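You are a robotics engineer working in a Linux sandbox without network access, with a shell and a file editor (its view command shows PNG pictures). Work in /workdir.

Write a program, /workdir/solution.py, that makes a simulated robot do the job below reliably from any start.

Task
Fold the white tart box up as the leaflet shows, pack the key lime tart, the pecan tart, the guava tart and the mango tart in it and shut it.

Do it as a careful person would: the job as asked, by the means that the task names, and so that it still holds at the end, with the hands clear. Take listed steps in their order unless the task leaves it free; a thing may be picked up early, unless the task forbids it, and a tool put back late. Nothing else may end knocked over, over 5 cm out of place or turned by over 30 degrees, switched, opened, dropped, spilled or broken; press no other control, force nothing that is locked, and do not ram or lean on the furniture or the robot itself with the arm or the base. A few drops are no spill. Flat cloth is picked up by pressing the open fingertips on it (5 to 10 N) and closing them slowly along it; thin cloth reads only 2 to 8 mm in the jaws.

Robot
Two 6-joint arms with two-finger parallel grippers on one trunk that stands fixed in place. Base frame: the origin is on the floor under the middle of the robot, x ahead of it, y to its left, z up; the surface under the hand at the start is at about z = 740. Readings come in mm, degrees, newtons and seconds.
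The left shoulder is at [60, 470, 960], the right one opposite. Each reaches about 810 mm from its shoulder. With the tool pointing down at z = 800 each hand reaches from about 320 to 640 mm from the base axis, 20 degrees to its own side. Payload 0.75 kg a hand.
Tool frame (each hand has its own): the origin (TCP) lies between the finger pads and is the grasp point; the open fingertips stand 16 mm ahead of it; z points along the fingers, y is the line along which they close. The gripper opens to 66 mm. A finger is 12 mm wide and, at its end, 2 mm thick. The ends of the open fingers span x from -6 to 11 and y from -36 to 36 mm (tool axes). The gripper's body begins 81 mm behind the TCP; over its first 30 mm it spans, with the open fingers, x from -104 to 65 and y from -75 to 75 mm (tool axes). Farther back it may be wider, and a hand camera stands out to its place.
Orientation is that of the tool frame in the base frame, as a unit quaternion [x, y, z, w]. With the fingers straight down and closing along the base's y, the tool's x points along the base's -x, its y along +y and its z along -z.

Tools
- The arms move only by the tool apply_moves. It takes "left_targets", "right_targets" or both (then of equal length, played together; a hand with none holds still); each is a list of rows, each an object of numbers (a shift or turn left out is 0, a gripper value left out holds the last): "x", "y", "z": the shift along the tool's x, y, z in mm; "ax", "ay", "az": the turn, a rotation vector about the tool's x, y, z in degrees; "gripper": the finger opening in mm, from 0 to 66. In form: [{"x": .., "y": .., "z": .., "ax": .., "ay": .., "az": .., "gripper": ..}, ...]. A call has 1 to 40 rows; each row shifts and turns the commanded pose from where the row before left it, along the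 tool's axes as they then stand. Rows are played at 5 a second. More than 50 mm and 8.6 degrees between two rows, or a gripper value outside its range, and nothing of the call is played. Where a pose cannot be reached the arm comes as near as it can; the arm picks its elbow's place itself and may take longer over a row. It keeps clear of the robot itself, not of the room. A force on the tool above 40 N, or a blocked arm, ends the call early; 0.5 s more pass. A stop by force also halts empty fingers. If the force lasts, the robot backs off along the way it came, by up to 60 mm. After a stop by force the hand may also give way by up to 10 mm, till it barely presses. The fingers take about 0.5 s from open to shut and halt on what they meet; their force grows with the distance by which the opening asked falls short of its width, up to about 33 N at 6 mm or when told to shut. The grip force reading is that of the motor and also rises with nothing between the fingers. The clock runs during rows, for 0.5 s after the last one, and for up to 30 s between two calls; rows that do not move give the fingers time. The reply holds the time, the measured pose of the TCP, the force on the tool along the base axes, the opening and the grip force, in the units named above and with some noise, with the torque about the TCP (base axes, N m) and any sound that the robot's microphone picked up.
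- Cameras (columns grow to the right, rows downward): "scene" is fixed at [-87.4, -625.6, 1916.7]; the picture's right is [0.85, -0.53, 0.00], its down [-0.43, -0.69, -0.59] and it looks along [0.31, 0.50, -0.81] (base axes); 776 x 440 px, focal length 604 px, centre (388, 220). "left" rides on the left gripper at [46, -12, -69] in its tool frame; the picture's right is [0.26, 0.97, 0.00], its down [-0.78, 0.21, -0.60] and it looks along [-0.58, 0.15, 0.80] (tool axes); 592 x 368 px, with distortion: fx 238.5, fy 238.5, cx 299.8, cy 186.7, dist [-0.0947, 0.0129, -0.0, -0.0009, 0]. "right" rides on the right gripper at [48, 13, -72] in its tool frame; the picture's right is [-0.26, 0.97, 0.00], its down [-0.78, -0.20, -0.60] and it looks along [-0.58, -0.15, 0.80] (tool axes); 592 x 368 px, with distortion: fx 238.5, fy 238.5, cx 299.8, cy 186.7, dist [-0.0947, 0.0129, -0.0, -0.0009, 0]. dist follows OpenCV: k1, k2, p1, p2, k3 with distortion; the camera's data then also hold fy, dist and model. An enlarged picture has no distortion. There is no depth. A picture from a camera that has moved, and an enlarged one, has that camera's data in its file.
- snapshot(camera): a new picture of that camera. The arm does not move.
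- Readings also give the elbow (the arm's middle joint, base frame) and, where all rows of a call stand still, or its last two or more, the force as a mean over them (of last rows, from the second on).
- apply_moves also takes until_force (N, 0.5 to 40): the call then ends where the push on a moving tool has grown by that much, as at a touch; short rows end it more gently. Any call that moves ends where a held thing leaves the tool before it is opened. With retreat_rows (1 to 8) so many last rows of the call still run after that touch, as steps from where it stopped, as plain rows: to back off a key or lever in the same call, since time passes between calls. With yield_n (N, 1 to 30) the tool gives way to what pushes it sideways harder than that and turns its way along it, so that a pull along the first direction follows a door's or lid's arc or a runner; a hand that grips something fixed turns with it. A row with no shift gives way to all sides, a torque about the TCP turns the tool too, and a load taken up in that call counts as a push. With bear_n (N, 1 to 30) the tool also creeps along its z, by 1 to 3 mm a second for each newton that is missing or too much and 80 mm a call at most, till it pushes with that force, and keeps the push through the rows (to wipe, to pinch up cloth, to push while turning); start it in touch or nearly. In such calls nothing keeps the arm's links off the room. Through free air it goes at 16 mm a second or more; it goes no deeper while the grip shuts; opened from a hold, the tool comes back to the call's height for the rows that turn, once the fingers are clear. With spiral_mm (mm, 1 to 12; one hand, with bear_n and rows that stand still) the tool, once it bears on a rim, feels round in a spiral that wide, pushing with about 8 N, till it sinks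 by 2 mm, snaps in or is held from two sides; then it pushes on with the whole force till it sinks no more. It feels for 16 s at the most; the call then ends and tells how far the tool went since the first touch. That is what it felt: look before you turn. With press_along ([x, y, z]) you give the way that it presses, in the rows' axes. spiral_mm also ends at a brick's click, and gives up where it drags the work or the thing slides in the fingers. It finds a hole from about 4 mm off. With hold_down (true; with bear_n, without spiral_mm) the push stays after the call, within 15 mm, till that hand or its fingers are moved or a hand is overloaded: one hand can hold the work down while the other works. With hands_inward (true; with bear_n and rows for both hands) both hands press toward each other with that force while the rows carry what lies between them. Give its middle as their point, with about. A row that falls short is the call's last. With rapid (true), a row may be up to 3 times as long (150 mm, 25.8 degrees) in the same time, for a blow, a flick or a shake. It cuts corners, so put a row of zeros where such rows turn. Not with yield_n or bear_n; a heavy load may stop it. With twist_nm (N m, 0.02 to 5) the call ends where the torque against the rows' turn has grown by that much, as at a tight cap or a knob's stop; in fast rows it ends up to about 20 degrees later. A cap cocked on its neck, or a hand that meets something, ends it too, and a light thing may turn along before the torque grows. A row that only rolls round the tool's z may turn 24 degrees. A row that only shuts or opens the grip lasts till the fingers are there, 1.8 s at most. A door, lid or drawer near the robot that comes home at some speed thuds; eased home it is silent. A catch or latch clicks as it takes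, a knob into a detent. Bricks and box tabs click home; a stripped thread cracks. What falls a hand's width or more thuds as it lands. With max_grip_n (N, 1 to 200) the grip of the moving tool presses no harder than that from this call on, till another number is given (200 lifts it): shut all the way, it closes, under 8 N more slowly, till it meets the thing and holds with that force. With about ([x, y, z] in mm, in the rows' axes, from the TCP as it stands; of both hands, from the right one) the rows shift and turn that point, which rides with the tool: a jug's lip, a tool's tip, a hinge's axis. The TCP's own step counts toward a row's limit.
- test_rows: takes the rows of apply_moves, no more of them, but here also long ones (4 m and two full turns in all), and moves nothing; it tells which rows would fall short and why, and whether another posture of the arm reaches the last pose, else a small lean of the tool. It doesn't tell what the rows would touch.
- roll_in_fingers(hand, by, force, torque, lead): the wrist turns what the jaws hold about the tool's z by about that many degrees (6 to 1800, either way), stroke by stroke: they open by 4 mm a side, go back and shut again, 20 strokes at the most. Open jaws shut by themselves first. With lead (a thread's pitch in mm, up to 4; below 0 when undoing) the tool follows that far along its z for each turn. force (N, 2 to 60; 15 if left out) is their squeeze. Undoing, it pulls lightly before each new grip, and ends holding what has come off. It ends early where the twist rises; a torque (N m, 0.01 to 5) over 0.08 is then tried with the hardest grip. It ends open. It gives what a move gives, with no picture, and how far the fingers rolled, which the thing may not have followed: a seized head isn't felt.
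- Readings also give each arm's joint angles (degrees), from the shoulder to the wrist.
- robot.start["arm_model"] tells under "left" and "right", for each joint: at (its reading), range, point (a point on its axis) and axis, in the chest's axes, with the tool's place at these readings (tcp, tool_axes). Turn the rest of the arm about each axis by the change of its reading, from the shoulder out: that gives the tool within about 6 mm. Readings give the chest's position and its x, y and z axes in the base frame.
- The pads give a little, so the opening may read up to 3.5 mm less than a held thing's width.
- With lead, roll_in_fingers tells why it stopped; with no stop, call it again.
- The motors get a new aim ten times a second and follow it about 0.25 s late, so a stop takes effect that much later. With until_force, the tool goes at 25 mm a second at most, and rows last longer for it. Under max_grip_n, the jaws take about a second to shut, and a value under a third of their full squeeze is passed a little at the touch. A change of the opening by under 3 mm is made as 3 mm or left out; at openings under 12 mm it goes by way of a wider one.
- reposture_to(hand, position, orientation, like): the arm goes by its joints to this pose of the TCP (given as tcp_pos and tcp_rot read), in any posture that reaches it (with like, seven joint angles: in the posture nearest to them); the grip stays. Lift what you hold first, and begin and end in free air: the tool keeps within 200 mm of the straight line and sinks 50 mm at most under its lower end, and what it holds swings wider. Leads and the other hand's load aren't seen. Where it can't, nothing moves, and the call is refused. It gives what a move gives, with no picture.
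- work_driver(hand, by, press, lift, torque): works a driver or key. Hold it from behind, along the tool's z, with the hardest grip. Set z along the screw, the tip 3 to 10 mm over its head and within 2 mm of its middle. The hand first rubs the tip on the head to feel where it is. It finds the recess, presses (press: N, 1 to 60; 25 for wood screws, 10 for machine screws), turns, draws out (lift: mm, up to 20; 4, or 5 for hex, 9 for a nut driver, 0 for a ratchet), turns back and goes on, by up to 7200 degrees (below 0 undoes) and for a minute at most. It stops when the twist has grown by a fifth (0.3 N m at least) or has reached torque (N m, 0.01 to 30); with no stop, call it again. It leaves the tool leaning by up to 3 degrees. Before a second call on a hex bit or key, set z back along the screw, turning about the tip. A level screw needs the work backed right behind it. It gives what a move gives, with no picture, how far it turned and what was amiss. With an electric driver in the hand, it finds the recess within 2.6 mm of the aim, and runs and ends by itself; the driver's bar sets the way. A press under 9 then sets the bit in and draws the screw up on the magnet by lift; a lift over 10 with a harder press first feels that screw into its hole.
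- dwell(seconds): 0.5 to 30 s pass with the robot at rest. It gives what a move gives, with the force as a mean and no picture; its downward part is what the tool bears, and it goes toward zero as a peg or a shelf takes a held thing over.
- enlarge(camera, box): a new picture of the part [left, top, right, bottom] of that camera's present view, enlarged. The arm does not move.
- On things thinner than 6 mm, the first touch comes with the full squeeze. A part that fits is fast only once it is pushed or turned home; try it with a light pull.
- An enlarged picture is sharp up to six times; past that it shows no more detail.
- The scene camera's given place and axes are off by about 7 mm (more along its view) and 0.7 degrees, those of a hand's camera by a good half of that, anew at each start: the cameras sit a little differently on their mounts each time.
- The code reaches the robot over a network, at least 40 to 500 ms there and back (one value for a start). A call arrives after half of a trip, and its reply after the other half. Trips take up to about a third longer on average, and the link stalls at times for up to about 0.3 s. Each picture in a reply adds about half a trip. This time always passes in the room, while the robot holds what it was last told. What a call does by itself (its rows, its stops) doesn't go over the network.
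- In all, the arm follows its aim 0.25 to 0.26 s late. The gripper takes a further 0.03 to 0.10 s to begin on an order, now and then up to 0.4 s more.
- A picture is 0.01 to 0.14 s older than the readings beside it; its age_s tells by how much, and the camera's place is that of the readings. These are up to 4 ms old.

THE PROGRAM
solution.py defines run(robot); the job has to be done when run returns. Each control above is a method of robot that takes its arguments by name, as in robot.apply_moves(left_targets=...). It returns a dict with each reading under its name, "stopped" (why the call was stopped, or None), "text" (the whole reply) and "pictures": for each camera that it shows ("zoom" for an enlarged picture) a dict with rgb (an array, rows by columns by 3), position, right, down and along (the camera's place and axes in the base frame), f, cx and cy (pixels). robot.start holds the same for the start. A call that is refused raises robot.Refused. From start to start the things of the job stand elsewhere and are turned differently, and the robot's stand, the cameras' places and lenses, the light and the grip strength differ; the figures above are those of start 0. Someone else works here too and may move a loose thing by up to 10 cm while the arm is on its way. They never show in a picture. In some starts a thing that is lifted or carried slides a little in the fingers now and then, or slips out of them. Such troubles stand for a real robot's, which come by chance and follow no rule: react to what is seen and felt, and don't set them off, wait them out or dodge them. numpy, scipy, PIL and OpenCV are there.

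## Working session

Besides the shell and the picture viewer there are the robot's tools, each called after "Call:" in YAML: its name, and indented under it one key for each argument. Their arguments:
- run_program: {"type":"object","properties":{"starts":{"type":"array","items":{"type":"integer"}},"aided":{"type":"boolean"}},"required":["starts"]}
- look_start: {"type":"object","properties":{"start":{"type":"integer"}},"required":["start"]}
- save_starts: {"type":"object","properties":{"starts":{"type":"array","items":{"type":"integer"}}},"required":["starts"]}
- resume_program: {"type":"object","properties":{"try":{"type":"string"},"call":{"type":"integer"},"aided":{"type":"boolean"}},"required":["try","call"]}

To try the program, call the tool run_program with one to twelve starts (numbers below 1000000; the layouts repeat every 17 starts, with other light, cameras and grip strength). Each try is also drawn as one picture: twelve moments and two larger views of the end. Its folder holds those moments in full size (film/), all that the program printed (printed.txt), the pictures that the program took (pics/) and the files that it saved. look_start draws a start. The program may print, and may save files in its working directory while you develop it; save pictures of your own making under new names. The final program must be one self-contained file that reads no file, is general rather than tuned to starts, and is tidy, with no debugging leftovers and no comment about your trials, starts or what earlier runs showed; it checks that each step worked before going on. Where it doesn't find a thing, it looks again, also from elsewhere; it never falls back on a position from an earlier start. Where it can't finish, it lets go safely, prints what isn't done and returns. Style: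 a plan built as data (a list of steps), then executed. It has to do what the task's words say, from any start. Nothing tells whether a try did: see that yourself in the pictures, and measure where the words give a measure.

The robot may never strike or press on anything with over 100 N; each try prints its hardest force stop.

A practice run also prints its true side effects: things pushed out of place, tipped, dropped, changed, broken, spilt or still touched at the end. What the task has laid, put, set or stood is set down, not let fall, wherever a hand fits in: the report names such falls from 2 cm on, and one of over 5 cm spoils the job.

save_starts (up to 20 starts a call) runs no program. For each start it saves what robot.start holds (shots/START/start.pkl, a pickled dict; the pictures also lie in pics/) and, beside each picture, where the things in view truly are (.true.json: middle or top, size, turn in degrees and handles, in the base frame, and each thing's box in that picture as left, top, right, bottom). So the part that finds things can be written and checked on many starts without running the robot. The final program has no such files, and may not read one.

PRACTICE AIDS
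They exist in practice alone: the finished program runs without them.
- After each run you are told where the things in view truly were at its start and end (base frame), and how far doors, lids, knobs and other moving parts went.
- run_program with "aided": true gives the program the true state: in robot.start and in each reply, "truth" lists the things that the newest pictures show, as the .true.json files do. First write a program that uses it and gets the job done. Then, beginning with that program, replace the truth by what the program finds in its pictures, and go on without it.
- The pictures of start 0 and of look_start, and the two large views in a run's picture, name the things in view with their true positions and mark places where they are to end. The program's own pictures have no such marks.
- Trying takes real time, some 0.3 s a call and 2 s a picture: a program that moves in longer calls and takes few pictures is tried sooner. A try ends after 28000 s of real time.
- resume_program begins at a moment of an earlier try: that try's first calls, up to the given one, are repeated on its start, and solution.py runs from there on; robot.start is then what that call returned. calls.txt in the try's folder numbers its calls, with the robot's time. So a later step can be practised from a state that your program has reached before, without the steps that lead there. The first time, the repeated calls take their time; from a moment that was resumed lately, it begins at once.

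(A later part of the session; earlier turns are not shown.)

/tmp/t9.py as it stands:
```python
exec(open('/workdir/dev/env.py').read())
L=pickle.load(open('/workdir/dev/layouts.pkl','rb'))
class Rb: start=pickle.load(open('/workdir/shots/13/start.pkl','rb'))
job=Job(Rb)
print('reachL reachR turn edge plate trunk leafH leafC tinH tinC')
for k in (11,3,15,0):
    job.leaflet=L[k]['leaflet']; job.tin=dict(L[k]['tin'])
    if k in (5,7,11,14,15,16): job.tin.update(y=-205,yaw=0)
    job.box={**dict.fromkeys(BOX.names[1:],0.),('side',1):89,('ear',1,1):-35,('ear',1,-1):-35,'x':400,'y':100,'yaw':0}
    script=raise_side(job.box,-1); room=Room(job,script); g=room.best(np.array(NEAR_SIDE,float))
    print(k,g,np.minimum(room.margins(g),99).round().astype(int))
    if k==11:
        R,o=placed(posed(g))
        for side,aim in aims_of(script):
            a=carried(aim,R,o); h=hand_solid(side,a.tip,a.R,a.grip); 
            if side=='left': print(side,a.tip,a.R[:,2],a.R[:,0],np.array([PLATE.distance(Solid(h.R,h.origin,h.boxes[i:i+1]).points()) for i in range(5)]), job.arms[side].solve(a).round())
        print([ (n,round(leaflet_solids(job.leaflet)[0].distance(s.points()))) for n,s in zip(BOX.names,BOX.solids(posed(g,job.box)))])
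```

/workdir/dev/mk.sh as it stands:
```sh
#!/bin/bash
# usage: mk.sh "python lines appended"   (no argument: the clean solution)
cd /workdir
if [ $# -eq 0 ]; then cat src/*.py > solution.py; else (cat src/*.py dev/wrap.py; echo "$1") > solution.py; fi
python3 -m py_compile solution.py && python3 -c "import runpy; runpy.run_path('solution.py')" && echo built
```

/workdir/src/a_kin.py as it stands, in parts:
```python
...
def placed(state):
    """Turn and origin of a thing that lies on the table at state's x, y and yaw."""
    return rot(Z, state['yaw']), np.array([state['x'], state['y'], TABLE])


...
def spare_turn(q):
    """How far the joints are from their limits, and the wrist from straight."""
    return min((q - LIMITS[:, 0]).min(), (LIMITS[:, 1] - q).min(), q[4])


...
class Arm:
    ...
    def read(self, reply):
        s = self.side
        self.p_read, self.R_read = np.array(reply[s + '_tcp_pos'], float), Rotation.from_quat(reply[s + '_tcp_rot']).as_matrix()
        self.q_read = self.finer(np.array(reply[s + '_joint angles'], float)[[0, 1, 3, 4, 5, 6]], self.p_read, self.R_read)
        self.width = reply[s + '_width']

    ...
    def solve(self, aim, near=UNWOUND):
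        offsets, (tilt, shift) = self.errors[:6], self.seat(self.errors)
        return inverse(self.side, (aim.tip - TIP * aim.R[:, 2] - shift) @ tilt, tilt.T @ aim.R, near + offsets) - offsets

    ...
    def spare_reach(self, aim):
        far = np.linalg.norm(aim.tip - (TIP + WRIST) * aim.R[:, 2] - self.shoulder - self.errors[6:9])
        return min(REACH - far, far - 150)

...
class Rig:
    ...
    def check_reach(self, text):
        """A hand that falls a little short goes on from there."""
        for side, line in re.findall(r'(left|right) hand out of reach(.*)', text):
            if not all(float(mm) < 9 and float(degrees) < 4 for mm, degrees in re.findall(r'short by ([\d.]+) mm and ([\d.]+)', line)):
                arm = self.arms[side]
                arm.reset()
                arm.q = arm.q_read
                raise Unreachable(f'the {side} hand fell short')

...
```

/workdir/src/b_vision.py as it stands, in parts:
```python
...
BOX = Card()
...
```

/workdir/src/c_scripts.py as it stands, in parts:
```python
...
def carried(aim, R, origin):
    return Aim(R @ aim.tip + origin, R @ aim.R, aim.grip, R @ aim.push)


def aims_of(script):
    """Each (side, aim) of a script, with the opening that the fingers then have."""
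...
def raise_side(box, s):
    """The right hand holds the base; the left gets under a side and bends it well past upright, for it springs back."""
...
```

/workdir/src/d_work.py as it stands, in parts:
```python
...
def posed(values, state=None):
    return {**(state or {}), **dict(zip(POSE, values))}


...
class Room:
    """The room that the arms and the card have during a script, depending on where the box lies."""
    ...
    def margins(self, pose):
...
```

```bash
cd /workdir; for r in 066 067 068; do echo == $r; tail -n +9 runs/$r*/log.txt | cut -c1-200; done; cut -c1-200 runs/069*/log.txt | tail -n +8
```

```text
== 066
#513 t=1101    go L [  4.2 202.9  63.9] e=[ 1.2  0.2 -0.8] w=0.0 | x=349 y=17 yaw=-9
#514 t=1107    go L [ 5.3 -2.5 98.8] e=[2.3 3.  0. ] w=0.0 | back=90 lid=62 x=349 y=17 yaw=-9
#516 t=1114    go R [  3. -70. 134.] e=[-0.  -1.  -0.8] w=49.6 | back=90 lid=62 x=349 y=17 yaw=-10
#517 t=1117    go R [  3.  -60.9 107.6] e=[ 0.  -0.7 -0.1] w=44.8 | back=88 lid=69 flap=62 x=349 y=17 yaw=-9
#518 t=1119    go L [  4.4 100.5  41.7] e=[ 1.4  0.5 -0.3] w=0.0 | back=88 lid=69 flap=62 x=349 y=17 yaw=-9
#519 t=1120    go L [ 4.8 84.  41.7] e=[ 1.8 -1.  -0.3] w=0.0 | back=88 lid=69 flap=62 x=349 y=17 yaw=-9
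#520 t=1124    go L [ 5.5 83.7 42. ] e=[ 2.5 -1.3 -0. ] w=0.0 R [  3.8 -54.3  68.7] e=[0.8 1.4 3. ] w=35.0 | back=87 lid=84 flap=95 x=350 y=17 yaw=-10
#521 t=1126    go L [ 4.6 83.3 41.6] e=[ 1.6 -1.7 -0.4] w=0.0 R [  3.4 -77.7  69.8] e=[0.4 1.9 2.1] w=66.1 | back=87 lid=86 flap=92 x=349 y=10 yaw=-10
#522 t=1127    go R [  3.4 -79.5  58.3] e=[0.4 0.8 1.7] w=66.1 | back=88 lid=91 flap=89 x=349 y=10 yaw=-10
#524 t=1134    go L [  1.5 129.8  50.6] e=[-1.5 -0.2  0.6] w=0.0 R [  4.  -79.8  95.4] e=[1.  0.5 0.8] w=66.1 | back=88 lid=92 flap=88 x=349 y=10 yaw=-10
#525 t=1136    go L [  3.1 301.  109.5] e=[ 0.1  1.  -0.5] w=0.0 R [   0.7 -150.8  170.2] e=[ 0.7 -0.8  0.2] w=66.1 | lid=92 flap=88 x=348 y=10 yaw=-9
#526 t=1139    go R [ 35.2 -88.8 173.9] e=[-0.7  0.3 -1.9] w=66.1 | lid=92 flap=88 x=349 y=10 yaw=-9
#527 t=1142    go L [ -1.7 179.5 301.5] e=[-0.   0.6 -0.7] w=65.8 | lid=92 flap=88 x=349 y=10 yaw=-9
#529 t=1142   fit(44) 0.97/236 x=349.8 y=12.2 yaw=-8.7 lid=90.7 ['129/0.99'] err inner=+3.1 x=+1.0 y=+1.9 yaw=+0.7 4.6s
#529 t=1142   -> ok 
#529 t=1142 END 29
== 067
#506 t=1115    go L [  1.9 201.2  67.4] e=[-1.1  0.5 -0.9] w=0.0 | side-=90 x=352 y=14 yaw=-9
#507 t=1121    go L [ 4.9 -3.6 99.1] e=[1.9 2.  0.3] w=0.0 | back=90 lid=62 x=352 y=14 yaw=-9
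#509 t=1128    go R [  2.2 -72.2 130.8] e=[-0.8 -3.1 -3.9] w=49.9 | back=90 lid=63 x=352 y=14 yaw=-9
#510 t=1130    go R [  4.  -59.2 108.1] e=[1.  1.  0.4] w=45.0 | back=89 lid=69 flap=59 x=352 y=15 yaw=-9
#511 t=1134    go L [  3.4 101.3  42.6] e=[0.4 1.3 0.6] w=0.0 | back=89 lid=69 flap=59 x=352 y=15 yaw=-8
#512 t=1135    go L [ 3.5 85.1 40.2] e=[ 0.5  0.1 -1.8] w=0.0 | back=89 lid=69 flap=59 x=352 y=15 yaw=-8
#513 t=1140 TEXT ['stopped in row 17 (right hand): the held thing left the tool; the commanded pose is now the measured one']
#514 t=1140    go L [ 4.9 84.3 39.4] e=[ 1.9 -0.7 -2.6] w=0.0 R [  4.3 -54.6  66. ] e=[1.3 1.1 0.3] w=35.2 | back=87 lid=85 flap=92 x=353 y=14 yaw=-9
#514 t=1140    go L [ 4.9 84.3 39.4] e=[ 1.9 -0.7 -2.6] w=0.0 R [  4.3 -54.6  66. ] e=[1.3 1.1 0.3] w=35.2 | back=87 lid=85 flap=92 x=353 y=14 yaw=-9
#515 t=1142    go L [ 4.  83.4 39.6] e=[ 1.  -1.6 -2.4] w=0.0 R [  2.  -79.4  66.7] e=[-1.   0.2 -1.1] w=65.9 | back=87 lid=87 flap=91 x=351 y=8 yaw=-8
#516 t=1144    go R [  1.6 -81.2  54.4] e=[-1.4 -0.9 -2.2] w=65.9 | back=88 lid=92 flap=88 x=351 y=8 yaw=-8
#518 t=1150    go L [  3.2 128.8  46.6] e=[ 0.2 -1.2 -3.4] w=0.0 R [  2.1 -81.1  93.5] e=[-0.9 -0.8 -1.1] w=65.9 | back=88 lid=93 flap=87 x=351 y=8 yaw=-8
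#519 t=1152    go L [  2.  299.7 111.6] e=[-1.  -0.3  1.6] w=0.0 R [   1.2 -150.8  171.1] e=[ 1.2 -0.8  1.1] w=65.9 | lid=93 flap=87 side-=90 x=352 y=8 yaw=-8
#520 t=1155    go R [ 35.9 -89.3 170.7] e=[ 0.6 -0.3 -4.7] w=65.9 | lid=93 flap=87 side-=90 x=352 y=8 yaw=-8
#521 t=1158    go L [ -2.4 180.2 305.8] e=[-0.2  0.3 -0.5] w=65.9 | lid=93 flap=87 side-=90 x=352 y=8 yaw=-8
#523 t=1158   fit(44) 0.90/214 x=348.6 y=11.2 yaw=-7.9 lid=85.3 ['114/0.86'] err lid=-7.6 flap=+3.1 x=-2.9 y=+3.5 yaw=+0.4 4.5s
#523 t=1158   -> ok 
#523 t=1158 END 29
== 068
#535 t=1154    go L [ 3.5 85.3 41.1] e=[ 0.5  0.3 -0.9] w=0.0 | inner=84 x=349 y=6 yaw=-10
#536 t=1157    go L [ 4.8 82.6 41.1] e=[ 1.8 -2.4 -0.9] w=0.0 R [  4.4 -54.3  68.2] e=[1.4 1.4 2.5] w=35.0 | inner=84 lid=84 flap=101 x=349 y=5 yaw=-10
#537 t=1159    go L [ 4.3 82.8 40.6] e=[ 1.3 -2.2 -1.4] w=0.0 R [  3.5 -77.7  69.9] e=[0.5 1.9 2.2] w=66.1 | inner=84 lid=86 x=348 y=-1 yaw=-10
#538 t=1160    go R [  3.1 -79.8  57.2] e=[0.1 0.4 0.6] w=66.1 | inner=84 lid=91 x=348 y=-1 yaw=-10
#540 t=1166    go L [  1.1 129.2  49.8] e=[-1.9 -0.8 -0.2] w=0.0 R [  4.3 -79.7  94.8] e=[1.3 0.6 0.2] w=66.1 | inner=84 lid=92 x=348 y=-1 yaw=-10
#541 t=1168    go L [  3.1 299.3 109.9] e=[ 0.1 -0.7 -0.1] w=0.0 R [   0.4 -151.5  169.8] e=[ 0.4 -1.5 -0.2] w=66.1 | inner=84 lid=92 side-=90 x=348 y=-1 yaw=-10
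#542 t=1171    go R [ 35.  -89.9 174.6] e=[-0.8 -0.8 -1.2] w=66.1 | inner=84 lid=92 side-=90 x=348 y=-1 yaw=-10
#543 t=1174    go L [ -0.  179.3 301.4] e=[ 1.5  0.3 -0.8] w=65.8 | inner=84 lid=92 side-=90 x=348 y=-1 yaw=-10
#545 t=1174   fit(44) 0.92/222 x=349.0 y=0.7 yaw=-9.0 lid=90.0 ['79/0.99'] err rim=-3.8 inner=+5.6 side-=-3.5 x=+1.0 y=+1.6 yaw=+0.7 4.0s
#545 t=1174   -> ok 
#545 t=1174 END 29
#89 t=265    go L [88.9 34.5 30.6] e=[-2.5  4.5 -2.9] w=1.9 | x=300 y=159 yaw=-10
#90 t=268    go L [178.9  -7.6  30.6] e=[-1.3 -3.4 -2.9] w=1.9 | ear++=-29 x=383 y=90 yaw=-3
#91 t=269    go L [91.5 26.3 30.4] e=[ 0.1 -3.7 -3.1] w=35.9 | ear++=-28 x=383 y=90 yaw=-3
#92 t=271    go L [92.3 26.2 90.9] e=[ 0.9 -3.8 -0.6] w=35.9 | ear++=-28 x=383 y=90 yaw=-3
#93 t=274    go R [  33.9 -139.7  144.2] e=[ 4.9 -1.5  0.4] w=66.0 | ear++=-28 x=383 y=90 yaw=-3
#94 t=276    go L [ 18.8  72.5 179.1] e=[ 1.2 -1.8  1.3] w=65.8 | ear++=-28 x=383 y=90 yaw=-3
#96 t=276   fit(44) 0.93/230 x=387.8 y=86.4 yaw=-3.8 [] err ear++=-8.2 x=+4.8 y=-3.8 yaw=-0.3 0.4s
#97 t=281    go L [-76.9 286.6 299.8] e=[ 0.  -2.6 -0.2] w=65.8 | ear++=-28 x=383 y=90 yaw=-3
#98 t=286    go R [ 21.6 -22.5  83.4] e=[1.6 0.1 0.2] w=66.0 | ear++=-28 x=383 y=90 yaw=-3
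#99 t=286   refine box right 0.88/140 [387.5  87.6  -3.7] moved [-0.2  1.1  0. ] err ear++=-8.2 x=+4.4 y=-2.6 yaw=-0.3
#100 t=288    go R [ 20.  -21.2  23.7] e=[-0.   1.4  4.6] w=66.0 | ear++=-28 x=383 y=90 yaw=-3
#101 t=290    go R [ 19.8 -22.5   7. ] e=[-0.2  0.1 -1.1] w=66.0 | ear++=-28 x=383 y=90 yaw=-3
#102 t=295    go L [-124.7   37.1   73.7] e=[-1.3  0.8  0.5] w=65.8 | ear++=-28 x=383 y=91 yaw=-4
#103 t=295   refine box left 0.97/100 [387.9  86.3  -3.9] moved [ 0.1 -0.2 -0.1] err ear++=-8.2 x=+4.8 y=-4.4 yaw=-0.2
#104 t=297 TEXT ["left hand out of reach, approached as far as the arm can: row 3 (row 3: the arm would meet the robot's body; short by 5.0 mm and 0.0 degrees)"]
#104 t=297    go L [-126.4   37.7   17.7] e=[-3.   1.4  4.5] w=65.8 | ear++=-28 x=383 y=91 yaw=-4
#105 t=300    go L [-112.9   39.4    2.6] e=[ 0.6  3.1 -0.6] w=66.0 | ear++=-28 x=383 y=91 yaw=-4
#106 t=304    go L [-110.7   49.    10.1] e=[ 2.1  3.4 -0.2] w=66.0 | ear++=-28 side-=6 x=384 y=91 yaw=-4
#107 t=307    go L [-104.8   48.7   30.4] e=[ 0.3  3.1 -0.1] w=66.0 | ear++=-28 side-=29 x=384 y=91 yaw=-4
#108 t=313    go L [-24.6  45.5  34.3] e=[-1.6  0.1  6.4] w=66.0 | ear++=-28 side-=149 ear-+=-30 ear--=-30 x=384 y=91 yaw=-4
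#110 t=322    go L [-84.6  45.3  92.6] e=[-0.9  0.   2.8] w=65.8 | ear++=-28 side-=93 ear-+=-41 ear--=-41 x=384 y=91 yaw=-4
#111 t=325    go R [ 19.  -22.8  79.6] e=[-1.  -0.2 -3.5] w=66.0 | ear++=-28 side-=93 ear-+=-41 ear--=-41 x=385 y=91 yaw=-4
#112 t=326    go R [  21.2 -111.5  164.5] e=[ 1.1 -0.4 -0.3] w=66.0 | ear-+=-41 ear--=-41 x=385 y=91 yaw=-4
#113 t=330    go L [ 19.1  87.8 175.1] e=[-0.   1.1  0.4] w=65.8 | ear++=-28 ear-+=-41 ear--=-41 x=385 y=91 yaw=-4
#115 t=330   fit(44) 0.90/278 x=389.0 y=87.6 yaw=-4.1 side-=93.2 ear-+=-60.0 ear--=-42.0 ['56/0.73', '0/0.00', '29/0.76'] err ear++=-6.6 ear-+=-18.6 x=+4.4 y=-3.3 yaw=-0.3 2.1s
#115 t=330   fit(150) 0.90/278 x=389.0 y=87.6 yaw=-4.1 side-=93.2 ear-+=-60.0 ear--=-42.0 ['56/0.73', '0/0.00', '29/0.76'] err ear++=-6.6 ear-+=-18.6 x=+4.4 y=-3.3 yaw=-0.3 2.7s
#116 t=339    go R [ 61.3 -97.8 210.2] e=[-2.5  0.4  0.4] w=66.0 | ear++=-28 ear-+=-41 x=385 y=91 yaw=-4
#117 t=341    go L [-26.6  74.8 235.2] e=[-1.8  0.6  5.9] w=65.8 | ear++=-28 ear-+=-41 ear--=-41 x=385 y=91 yaw=-4
#119 t=341   fit(44) 0.82/383 x=388.1 y=86.6 yaw=-4.2 side-=90.5 ear-+=-38.6 ear--=-39.6 ['96/0.87', '11/0.85', '28/0.85'] err ear++=-7.8 ear-+=+2.8 x=+3.5 y=-4.3 yaw=-0.4 0.5s
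#119 t=341   -> ok 
#119 t=341 END 10
```

```bash
cd /workdir; cat > /tmp/t11.py <<'P'
exec(open('/tmp/t9.py').read().split("for k in (11")[0])
k=11
job.leaflet=L[k]['leaflet']; job.tin=dict(L[k]['tin']); job.tin.update(y=-205,yaw=0)
job.box={**dict.fromkeys(BOX.names[1:],0.),('side',1):89,('ear',1,1):-40,('ear',1,-1):-40,'x':400,'y':100,'yaw':0}
script=raise_side(job.box,-1); room=Room(job,script)
for p in ((388,99,-4),(392,115,-4),(395,130,-4),(398,145,-4),(402,160,-4),(395,130,-8),(402,160,-8)):
    print(p,np.minimum(room.margins(np.array(p,float)),99).round().astype(int))
    R,o=placed(posed(p)); print('    ',[(s[0],round(job.arms[s].spare_reach(carried(a,R,o)))) for s,a in aims_of(script) if s=='right'],min((round(spare_turn(job.arms[s].solve(carried(a,R,o)))),i) for i,(s,a) in enumerate(aims_of(script)) if s=='left'))
P
python3 /tmp/t11.py
```

```text
reachL reachR turn edge plate trunk leafH leafC tinH tinC
(388, 99, -4) [22 22 22 93  5 99 20  2 95 24]
     [('r', 54), ('r', 55), ('r', 55), ('r', 55), ('r', 55), ('r', 54)] (16, 32)
(392, 115, -4) [22 22 16 97  9 99 20 -7 99 40]
     [('r', 39), ('r', 40), ('r', 40), ('r', 40), ('r', 40), ('r', 39)] (15, 32)
(395, 130, -4) [ 22  22   9  99  12  99  20 -11  99  55]
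     [('r', 26), ('r', 27), ('r', 26), ('r', 26), ('r', 26), ('r', 26)] (14, 32)
(398, 145, -4) [ 22  12   1  99  15  99  21 -18  99  70]
     [('r', 12), ('r', 13), ('r', 12), ('r', 12), ('r', 12), ('r', 12)] (13, 32)
(402, 160, -4) [ 22  -2 -12  99  19  99  20 -26  99  85]
     [('r', -2), ('r', -2), ('r', -2), ('r', -2), ('r', -2), ('r', -2)] (13, 31)
(395, 130, -8) [22 22 12 99 13 99 24 -7 99 53]
     [('r', 32), ('r', 33), ('r', 32), ('r', 32), ('r', 32), ('r', 32)] (14, 32)
(402, 160, -8) [ 22   4  -6  99  20  99  23 -20  99  83]
     [('r', 4), ('r', 5), ('r', 4), ('r', 4), ('r', 4), ('r', 4)] (13, 32)
```

```bash
cd /workdir; sed -i 's/float(mm) < 9 and/float(mm) < 11 and/' src/a_kin.py; dev/mk.sh "CFG.update()"
```

```text
built
```

Call:
run_program:
  starts: [1,2,4,5,6,7,9,10,12,14,16,28]
  aided: true

```text
start 1: the program ran to its end; ended at 1065 s after 393 calls; force stops 0; side effects: none; picture: runs/070_start1/film.png
truly, at the start (base frame, mm): white tart box middle [334.0, 127.0, 741.0], turned -12.0 degrees; key lime tart middle [432.0, -169.0, 754.0], turned -94.0 degrees; white tart box inside top [334.0, 129.0, 743.0], turned -12.0 degrees; pecan tart middle [426.0, -251.0, 754.0], turned -69.0 degrees; guava tart middle [513.0, -175.0, 754.0], turned -44.0 degrees; mango tart middle [508.0, -256.0, 754.0], turned -19.0 degrees; small baking tin middle [470.0, -213.0, 744.0], turned -94.0 degrees; white tart box front wall middle [312.0, 21.0, 741.0], turned to -0.0 degrees (shut 90.0, open 0.0); white tart box wall top middle [306.0, -8.0, 741.0], turned to -0.0 degrees (shut 90.0, open 0.0); white tart box left front ear middle [197.0, 45.0, 741.0], turned to -0.0 degrees (shut 90.0, open 0.0); white tart box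 inner wall middle [300.0, -37.0, 741.0], turned to -0.0 degrees (shut 90.0, open 0.0); white tart box left side middle [218.0, 151.0, 741.0], turned to -0.0 degrees (shut 90.0, open 0.0); white tart box right front ear middle [428.0, -2.0, 741.0], turned to -0.0 degrees (shut 90.0, open 0.0); white tart box right side middle [450.0, 104.0, 741.0], turned to 0.0 degrees (shut 90.0, open 0.0); white tart box back wall middle [355.0, 233.0, 741.0], turned to -0.0 degrees (shut 90.0, open 0.0); white tart box left back ear middle [240.0, 256.0, 741.0], turned to 0.0 degrees (shut 90.0, open 0.0)
truly, at the end (base frame, mm): white tart box middle [333.0, 57.0, 741.0], turned -5.0 degrees; key lime tart middle [432.0, -169.0, 754.0], turned -94.0 degrees; white tart box inside top [333.0, 58.0, 743.0], turned -5.0 degrees; pecan tart middle [426.0, -251.0, 754.0], turned -69.0 degrees; guava tart middle [513.0, -175.0, 754.0], turned -44.0 degrees; mango tart middle [508.0, -256.0, 754.0], turned -19.0 degrees; white tart box wall top middle [326.0, -22.0, 794.0], turned to 90.6 degrees (shut 90.0, open 0.0); white tart box inner wall middle [326.0, -18.0, 768.0], turned to 88.7 degrees (shut 90.0, open 0.0); white tart box front wall middle [325.0, -25.0, 768.0], turned to 89.5 degrees (shut 90.0, open 0.0); white tart box left side middle [242.0, 65.0, 768.0], turned to 90.0 degrees (shut 90.0, open 0.0); white tart box left back ear middle [278.0, 140.0, 768.0], turned to 89.5 degrees (shut 90.0, open 0.0); white tart box right side middle [424.0, 48.0, 768.0], turned to 90.0 degrees (shut 90.0, open 0.0); white tart box right back ear middle [402.0, 129.0, 768.0], turned to 89.5 degrees (shut 90.0, open 0.0); white tart box back wall middle [343.0, 164.0, 744.0], turned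 to 6.1 degrees (shut 90.0, open 0.0); white tart box left lid wing middle [254.0, 266.0, 794.0], turned to 58.8 degrees (shut 90.0, open 0.0); white tart box right lid wing middle [448.0, 249.0, 794.0], turned to 59.4 degrees (shut 90.0, open 0.0)
truly, parts that move: white tart box front wall turns from 90 (shut) to 0 (open) degrees: -0 at the start, -2.9 to 90.5 on the way, 89.5 at the end; white tart box wall top turns from 90 (shut) to 0 (open) degrees: -0 at the start, -0.1 to 97.8 on the way, 90.6 at the end; white tart box left front ear turns from 90 (shut) to 0 (open) degrees: -0 at the start, -72.7 to 152.6 on the way, 89.6 at the end; white tart box inner wall turns from 90 (shut) to 0 (open) degrees: -0 at the start, -0 to 112 on the way, 88.7 at the end; white tart box left side turns from 90 (shut) to 0 (open) degrees: -0 at the start, -0 to 159.2 on the way, 90 at the end; white tart box right front ear turns from 90 (shut) to 0 (open) degrees: -0 at the start, -74.5 to 147.7 on the way, 89.6 at the end; white tart box right side turns from 90 (shut) to 0 (open) degrees: 0 at the start, 0 to 159.8 on the way, 90 at the end; white tart box back wall turns from 90 (shut) to 0 (open) degrees: -0 at the start, -1 to 43.8 on the way, 6.1 at the end
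crease a wing: the box cannot be made out
crease a wing: the box seems to have moved
crease a wing: the box cannot be made out
crease a wing: the box cannot be made out
crease a wing: the box cannot be made out
Not done: crease a wing
ended at step 21, call 393, 1064s, real 1045s, cpu 97s

start 2: the program ran to its end; ended at 269 s after 94 calls; force stops 0; side effects: none; picture: runs/070_start2/film.png
truly, at the start (base frame, mm): white tart box middle [295.0, 148.0, 741.0], turned 10.0 degrees; key lime tart middle [427.0, -334.0, 754.0], turned 34.0 degrees; white tart box inside top [295.0, 150.0, 743.0], turned 10.0 degrees; pecan tart middle [496.0, -289.0, 754.0], turned 59.0 degrees; guava tart middle [382.0, -266.0, 754.0], turned 84.0 degrees; mango tart middle [450.0, -220.0, 754.0], turned 109.0 degrees; small baking tin middle [439.0, -277.0, 744.0], turned 34.0 degrees; white tart box front wall middle [314.0, 42.0, 741.0], turned to -0.0 degrees (shut 90.0, open 0.0); white tart box wall top middle [320.0, 12.0, 741.0], turned to -0.0 degrees (shut 90.0, open 0.0); white tart box inner wall middle [325.0, -17.0, 741.0], turned to -0.0 degrees (shut 90.0, open 0.0); white tart box left front ear middle [198.0, 21.0, 741.0], turned to -0.0 degrees (shut 90.0, open 0.0); white tart box right front ear middle [430.0, 63.0, 741.0], turned to -0.0 degrees (shut 90.0, open 0.0); white tart box left side middle [179.0, 127.0, 741.0], turned to 0.0 degrees (shut 90.0, open 0.0); white tart box right side middle [411.0, 169.0, 741.0], turned to 0.0 degrees (shut 90.0, open 0.0); white tart box back wall middle [276.0, 255.0, 741.0], turned to -0.0 degrees (shut 90.0, open 0.0); white tart box left back ear middle [160.0, 233.0, 741.0],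 turned to 0.0 degrees (shut 90.0, open 0.0)
truly, at the end (base frame, mm): white tart box middle [295.0, 148.0, 741.0], turned 10.0 degrees; white tart box inside top [295.0, 150.0, 743.0], turned 10.0 degrees; guava tart middle [382.0, -266.0, 754.0], turned 84.0 degrees; mango tart middle [450.0, -220.0, 754.0], turned 109.0 degrees; white tart box front wall middle [314.0, 42.0, 741.0], turned to -0.0 degrees (shut 90.0, open 0.0); white tart box wall top middle [320.0, 12.0, 741.0], turned to -0.0 degrees (shut 90.0, open 0.0); white tart box inner wall middle [325.0, -17.0, 741.0], turned to -0.0 degrees (shut 90.0, open 0.0); white tart box right front ear middle [430.0, 63.0, 741.0], turned to -0.0 degrees (shut 90.0, open 0.0); white tart box left front ear middle [198.0, 21.0, 741.0], turned to -0.0 degrees (shut 90.0, open 0.0); white tart box right side middle [411.0, 169.0, 741.0], turned to 0.0 degrees (shut 90.0, open 0.0); white tart box left side middle [179.0, 127.0, 741.0], turned to 0.0 degrees (shut 90.0, open 0.0); white tart box back wall middle [276.0, 255.0, 741.0], turned to -0.0 degrees (shut 90.0, open 0.0); white tart box right back ear middle [392.0, 275.0, 741.0], turned to 0.0 degrees (shut 90.0, open 0.0); white tart box left back ear middle [160.0, 233.0, 741.0], turned to 0.0 degrees (shut 90.0, open 0.0); white tart box lid middle [257.0, 356.0, 741.0], turned to -0.0 degrees (shut 90.0, open 0.0); white tart box right lid wing middle [363.0, 378.0, 741.0], turned to 0.0 degrees (shut 90.0, open 0.0)
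truly, parts that move: white tart box front wall turns from 90 (shut) to 0 (open) degrees: -0 at the start, -0 to -0 on the way, -0 at the end; white tart box wall top turns from 90 (shut) to 0 (open) degrees: -0 at the start, -0 to -0 on the way, -0 at the end; white tart box inner wall turns from 90 (shut) to 0 (open) degrees: -0 at the start, -0 to -0 on the way, -0 at the end; white tart box left front ear turns from 90 (shut) to 0 (open) degrees: -0 at the start, -0 to -0 on the way, -0 at the end; white tart box right front ear turns from 90 (shut) to 0 (open) degrees: -0 at the start, -0 to -0 on the way, -0 at the end; white tart box left side turns from 90 (shut) to 0 (open) degrees: 0 at the start, 0 to 0 on the way, 0 at the end; white tart box right side turns from 90 (shut) to 0 (open) degrees: 0 at the start, 0 to 0 on the way, 0 at the end; white tart box back wall turns from 90 (shut) to 0 (open) degrees: -0 at the start, -0 to -0 on the way, -0 at the end
calibrate the arms: the views of the blank disagree
calibrate the arms: the views of the blank disagree
calibrate the arms: the views of the blank disagree
calibrate the arms: the views of the blank disagree
Not done: calibrate the arms
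ended at step 2, call 94, 268s, real 245s, cpu 46s

start 4: the program ran to its end; ended at 1007 s after 417 calls; force stops 0; side effects: none; picture: runs/070_start4/film.png
truly, at the start (base frame, mm): white tart box middle [425.0, 145.0, 741.0], turned -8.0 degrees; key lime tart middle [466.0, -343.0, 754.0], turned 149.0 degrees; white tart box inside top [425.0, 147.0, 743.0], turned -8.0 degrees; pecan tart middle [395.0, -301.0, 754.0], turned 174.0 degrees; guava tart middle [424.0, -413.0, 754.0], turned -161.0 degrees; mango tart middle [354.0, -372.0, 754.0], turned -136.0 degrees; white tart box inner wall middle [403.0, -21.0, 741.0], turned to -0.0 degrees (shut 90.0, open 0.0); white tart box wall top middle [407.0, 8.0, 741.0], turned to -0.0 degrees (shut 90.0, open 0.0); white tart box left front ear middle [294.0, 54.0, 741.0], turned to -0.0 degrees (shut 90.0, open 0.0); white tart box front wall middle [411.0, 38.0, 741.0], turned to -0.0 degrees (shut 90.0, open 0.0); small baking tin middle [410.0, -357.0, 744.0], turned 149.0 degrees; white tart box left side middle [308.0, 161.0, 741.0], turned to 0.0 degrees (shut 90.0, open 0.0); white tart box right front ear middle [528.0, 23.0, 741.0], turned to -0.0 degrees (shut 90.0, open 0.0); white tart box right side middle [542.0, 130.0, 741.0], turned to 0.0 degrees (shut 90.0, open 0.0); white tart box left back ear middle [322.0, 267.0, 741.0], turned to 0.0 degrees (shut 90.0, open 0.0); white tart box back wall middle [439.0, 253.0, 741.0], turned to -0.0 degrees (shut 90.0, open 0.0)
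truly, at the end (base frame, mm): white tart box middle [333.0, 41.0, 741.0], turned 6.0 degrees; key lime tart middle [466.0, -343.0, 754.0], turned 149.0 degrees; white tart box inside top [333.0, 43.0, 743.0], turned 6.0 degrees; pecan tart middle [395.0, -301.0, 754.0], turned 174.0 degrees; guava tart middle [424.0, -413.0, 754.0], turned -161.0 degrees; mango tart middle [354.0, -372.0, 754.0], turned -136.0 degrees; white tart box wall top middle [341.0, -37.0, 795.0], turned to 89.8 degrees (shut 90.0, open 0.0); white tart box front wall middle [342.0, -41.0, 768.0], turned to 89.5 degrees (shut 90.0, open 0.0); white tart box inner wall middle [341.0, -33.0, 768.0], turned to 89.4 degrees (shut 90.0, open 0.0); white tart box right side middle [424.0, 51.0, 768.0], turned to 90.0 degrees (shut 90.0, open 0.0); white tart box lid flap middle [305.0, 303.0, 868.0], turned to -16.8 degrees (shut 90.0, open 0.0); white tart box left side middle [242.0, 31.0, 768.0], turned to 89.9 degrees (shut 90.0, open 0.0); white tart box right lid wing middle [408.0, 228.0, 821.0], turned to 68.7 degrees (shut 90.0, open 0.0); white tart box right back ear middle [386.0, 126.0, 768.0], turned to 88.3 degrees (shut 90.0, open 0.0); white tart box lid middle [313.0, 229.0, 805.0], turned to 33.0 degrees (shut 90.0, open 0.0); white tart box left back ear middle [263.0, 112.0, 768.0], turned to 88.9 degrees (shut 90.0, open 0.0)
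truly, parts that move: white tart box inner wall turns from 90 (shut) to 0 (open) degrees: -0 at the start, -0 to 110.8 on the way, 89.4 at the end; white tart box wall top turns from 90 (shut) to 0 (open) degrees: -0 at the start, -0.2 to 97.8 on the way, 89.8 at the end; white tart box left front ear turns from 90 (shut) to 0 (open) degrees: -0 at the start, -73.8 to 152.7 on the way, 89.6 at the end; white tart box front wall turns from 90 (shut) to 0 (open) degrees: -0 at the start, -2.1 to 90.5 on the way, 89.5 at the end; white tart box left side turns from 90 (shut) to 0 (open) degrees: 0 at the start, 0 to 159.5 on the way, 89.9 at the end; white tart box right front ear turns from 90 (shut) to 0 (open) degrees: -0 at the start, -74.7 to 148.7 on the way, 89.6 at the end; white tart box right side turns from 90 (shut) to 0 (open) degrees: 0 at the start, 0 to 159.9 on the way, 90 at the end; white tart box left back ear turns from 90 (shut) to 0 (open) degrees: 0 at the start, -73.7 to 153.3 on the way, 88.9 at the end
calibrate the arms: no free way for the left hand
crease a wing: the box seems to have moved
Not done: crease a wing
ended at step 21, call 417, 1006s, real 1018s, cpu 88s

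start 5: the program ran to its end; ended at 1119 s after 445 calls; force stops 0; side effects: tb sheet was pushed out of place; picture: runs/070_start5/film.png
truly, at the start (base frame, mm): white tart box middle [361.0, 247.0, 741.0], turned 9.0 degrees; key lime tart middle [376.0, -49.0, 754.0], turned -137.0 degrees; white tart box inside top [361.0, 249.0, 743.0], turned 9.0 degrees; pecan tart middle [316.0, -105.0, 754.0], turned -112.0 degrees; guava tart middle [432.0, -109.0, 754.0], turned -87.0 degrees; mango tart middle [372.0, -165.0, 754.0], turned -62.0 degrees; white tart box right side middle [478.0, 265.0, 741.0], turned to 0.0 degrees (shut 90.0, open 0.0); white tart box back wall middle [345.0, 355.0, 741.0], turned to -0.0 degrees (shut 90.0, open 0.0); white tart box right back ear middle [462.0, 371.0, 741.0], turned to 0.0 degrees (shut 90.0, open 0.0); white tart box front wall middle [378.0, 140.0, 741.0], turned to -0.0 degrees (shut 90.0, open 0.0); small baking tin middle [374.0, -107.0, 744.0], turned -137.0 degrees; white tart box right front ear middle [494.0, 159.0, 741.0], turned to -0.0 degrees (shut 90.0, open 0.0); white tart box wall top middle [382.0, 111.0, 741.0], turned to -0.0 degrees (shut 90.0, open 0.0); white tart box left side middle [244.0, 230.0, 741.0], turned to 0.0 degrees (shut 90.0, open 0.0); white tart box inner wall middle [386.0, 82.0, 741.0], turned to -0.0 degrees (shut 90.0, open 0.0); white tart box left back ear middle [229.0, 336.0, 741.0], turned to 0.0 degrees (shut 90.0, open 0.0)
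truly, at the end (base frame, mm): white tart box middle [349.0, 19.0, 741.0], turned -8.0 degrees; white tart box inside top [349.0, 20.0, 743.0], turned -8.0 degrees; pecan tart middle [334.0, -164.0, 754.0], turned -154.0 degrees; guava tart middle [417.0, -244.0, 754.0], turned -130.0 degrees; white tart box wall top middle [338.0, -59.0, 795.0], turned to 89.4 degrees (shut 90.0, open 0.0); white tart box inner wall middle [339.0, -55.0, 768.0], turned to 89.8 degrees (shut 90.0, open 0.0); white tart box front wall middle [338.0, -63.0, 768.0], turned to 89.5 degrees (shut 90.0, open 0.0); white tart box left side middle [258.0, 31.0, 768.0], turned to 90.4 degrees (shut 90.0, open 0.0); white tart box left back ear middle [298.0, 105.0, 768.0], turned to 89.1 degrees (shut 90.0, open 0.0); white tart box right side middle [439.0, 6.0, 768.0], turned to 90.0 degrees (shut 90.0, open 0.0); white tart box right back ear middle [421.0, 88.0, 768.0], turned to 89.2 degrees (shut 90.0, open 0.0); white tart box lid flap middle [389.0, 313.0, 810.0], turned to -7.4 degrees (shut 90.0, open 0.0); small baking tin middle [376.0, -204.0, 744.0], turned -180.0 degrees; white tart box right lid wing middle [473.0, 205.0, 793.0], turned to 58.9 degrees (shut 90.0, open 0.0); white tart box back wall middle [363.0, 126.0, 744.0], turned to 5.2 degrees (shut 90.0, open 0.0); white tart box lid middle [377.0, 222.0, 775.0], turned to 17.0 degrees (shut 90.0, open 0.0)
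truly, parts that move: white tart box right side turns from 90 (shut) to 0 (open) degrees: 0 at the start, 0 to 159.6 on the way, 90 at the end; white tart box back wall turns from 90 (shut) to 0 (open) degrees: -0 at the start, -1.2 to 44.3 on the way, 5.2 at the end; white tart box right back ear turns from 90 (shut) to 0 (open) degrees: 0 at the start, -69.7 to 153.4 on the way, 89.2 at the end; white tart box front wall turns from 90 (shut) to 0 (open) degrees: -0 at the start, -0.7 to 90.5 on the way, 89.5 at the end; white tart box right front ear turns from 90 (shut) to 0 (open) degrees: -0 at the start, -73.9 to 151.7 on the way, 89.6 at the end; white tart box wall top turns from 90 (shut) to 0 (open) degrees: -0 at the start, -0.2 to 98.3 on the way, 89.4 at the end; white tart box left side turns from 90 (shut) to 0 (open) degrees: 0 at the start, 0 to 160.2 on the way, 90.4 at the end; white tart box inner wall turns from 90 (shut) to 0 (open) degrees: -0 at the start, -0 to 110.5 on the way, 89.8 at the end
crease a wing: the box cannot be made out
crease a wing: the box seems to have moved
crease a wing: the box cannot be made out
crease a wing: the box cannot be made out
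crease a wing: the box cannot be made out
Not done: crease a wing
ended at step 21, call 445, 1117s, real 1121s, cpu 102s

start 6: the program ran to its end; ended at 651 s after 226 calls; force stops 0; side effects: none; picture: runs/070_start6/film.png
truly, at the start (base frame, mm): white tart box middle [417.0, 76.0, 741.0], turned 1.0 degrees; key lime tart middle [526.0, -199.0, 754.0], turned 166.0 degrees; white tart box inside top [417.0, 78.0, 743.0], turned 1.0 degrees; pecan tart middle [446.0, -179.0, 754.0], turned -169.0 degrees; guava tart middle [506.0, -278.0, 754.0], turned -144.0 degrees; mango tart middle [427.0, -259.0, 754.0], turned -119.0 degrees; white tart box left side middle [299.0, 74.0, 741.0], turned to 0.0 degrees (shut 90.0, open 0.0); white tart box left front ear middle [301.0, -34.0, 741.0], turned to -0.0 degrees (shut 90.0, open 0.0); white tart box front wall middle [419.0, -32.0, 741.0], turned to -0.0 degrees (shut 90.0, open 0.0); white tart box left back ear middle [297.0, 181.0, 741.0], turned to 0.0 degrees (shut 90.0, open 0.0); white tart box back wall middle [415.0, 185.0, 741.0], turned to -0.0 degrees (shut 90.0, open 0.0); white tart box wall top middle [420.0, -62.0, 741.0], turned to -0.0 degrees (shut 90.0, open 0.0); white tart box inner wall middle [421.0, -91.0, 741.0], turned to -0.0 degrees (shut 90.0, open 0.0); white tart box right side middle [535.0, 79.0, 741.0], turned to 0.0 degrees (shut 90.0, open 0.0); small baking tin middle [476.0, -229.0, 744.0], turned 166.0 degrees; white tart box right front ear middle [537.0, -29.0, 741.0], turned to -0.0 degrees (shut 90.0, open 0.0)
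truly, at the end (base frame, mm): white tart box middle [407.0, 92.0, 742.0], turned -6.0 degrees; key lime tart middle [526.0, -199.0, 754.0], turned 166.0 degrees; white tart box inside top [407.0, 94.0, 743.0], turned -6.0 degrees; pecan tart middle [446.0, -179.0, 754.0], turned -169.0 degrees; guava tart middle [506.0, -278.0, 754.0], turned -144.0 degrees; mango tart middle [427.0, -259.0, 754.0], turned -119.0 degrees; white tart box left front ear middle [288.0, 3.0, 768.0], turned to -39.9 degrees (shut 90.0, open 0.0); white tart box inner wall middle [391.0, -74.0, 741.0], turned to 0.1 degrees (shut 90.0, open 0.0); white tart box wall top middle [394.0, -45.0, 742.0], turned to -0.1 degrees (shut 90.0, open 0.0); white tart box front wall middle [397.0, -15.0, 742.0], turned to 0.0 degrees (shut 90.0, open 0.0); white tart box right back ear middle [526.0, 183.0, 768.0], turned to -37.9 degrees (shut 90.0, open 0.0); white tart box left side middle [317.0, 101.0, 768.0], turned to 90.9 degrees (shut 90.0, open 0.0); white tart box left back ear middle [353.0, 175.0, 768.0], turned to 91.8 degrees (shut 90.0, open 0.0); white tart box right front ear middle [508.0, -18.0, 768.0], turned to -40.1 degrees (shut 90.0, open 0.0); white tart box right side middle [499.0, 84.0, 768.0], turned to 89.6 degrees (shut 90.0, open 0.0); white tart box back wall middle [418.0, 200.0, 742.0], turned to -0.1 degrees (shut 90.0, open 0.0)
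truly, parts that move: white tart box left side turns from 90 (shut) to 0 (open) degrees: 0 at the start, 0 to 159.6 on the way, 90.9 at the end; white tart box left front ear turns from 90 (shut) to 0 (open) degrees: -0 at the start, -73.8 to 0.1 on the way, -39.9 at the end; white tart box front wall turns from 90 (shut) to 0 (open) degrees: -0 at the start, -0 to 0.8 on the way, 0 at the end; white tart box left back ear turns from 90 (shut) to 0 (open) degrees: 0 at the start, -73.8 to 153.7 on the way, 91.8 at the end; white tart box back wall turns from 90 (shut) to 0 (open) degrees: -0 at the start, -1.1 to -0 on the way, -0.1 at the end; white tart box wall top turns from 90 (shut) to 0 (open) degrees: -0 at the start, -0.1 to -0 on the way, -0.1 at the end; white tart box inner wall turns from 90 (shut) to 0 (open) degrees: -0 at the start, -0 to 0.2 on the way, 0.1 at the end; white tart box right side turns from 90 (shut) to 0 (open) degrees: 0 at the start, 0 to 159.8 on the way, 89.6 at the end
fold an ear in: the box cannot be made out
fold an ear in: the box cannot be made out
fold an ear in: the box cannot be made out
fold an ear in: the box cannot be made out
Not done: fold an ear in
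ended at step 10, call 226, 650s, real 631s, cpu 87s

start 7: the program ran to its end; ended at 950 s after 436 calls; force stops 5, the hardest at 40 N; side effects: tb sheet was pushed out of place; picture: runs/070_start7/film.png
truly, at the start (base frame, mm): white tart box middle [312.0, 229.0, 741.0], turned 13.0 degrees; key lime tart middle [439.0, -184.0, 754.0], turned 96.0 degrees; white tart box inside top [312.0, 231.0, 743.0], turned 13.0 degrees; pecan tart middle [431.0, -102.0, 754.0], turned 121.0 degrees; guava tart middle [358.0, -193.0, 754.0], turned 146.0 degrees; mango tart middle [349.0, -111.0, 754.0], turned 171.0 degrees; small baking tin middle [394.0, -147.0, 744.0], turned 96.0 degrees; white tart box front wall middle [335.0, 123.0, 741.0], turned to -0.0 degrees (shut 90.0, open 0.0); white tart box wall top middle [342.0, 94.0, 741.0], turned to -0.0 degrees (shut 90.0, open 0.0); white tart box inner wall middle [348.0, 66.0, 741.0], turned to -0.0 degrees (shut 90.0, open 0.0); white tart box left front ear middle [220.0, 98.0, 741.0], turned to -0.0 degrees (shut 90.0, open 0.0); white tart box right front ear middle [451.0, 150.0, 741.0], turned to -0.0 degrees (shut 90.0, open 0.0); white tart box left side middle [197.0, 203.0, 741.0], turned to 0.0 degrees (shut 90.0, open 0.0); white tart box right side middle [427.0, 255.0, 741.0], turned to 0.0 degrees (shut 90.0, open 0.0); white tart box back wall middle [288.0, 335.0, 741.0], turned to -0.0 degrees (shut 90.0, open 0.0); white tart box left back ear middle [173.0, 308.0, 741.0], turned to 0.0 degrees (shut 90.0, open 0.0)
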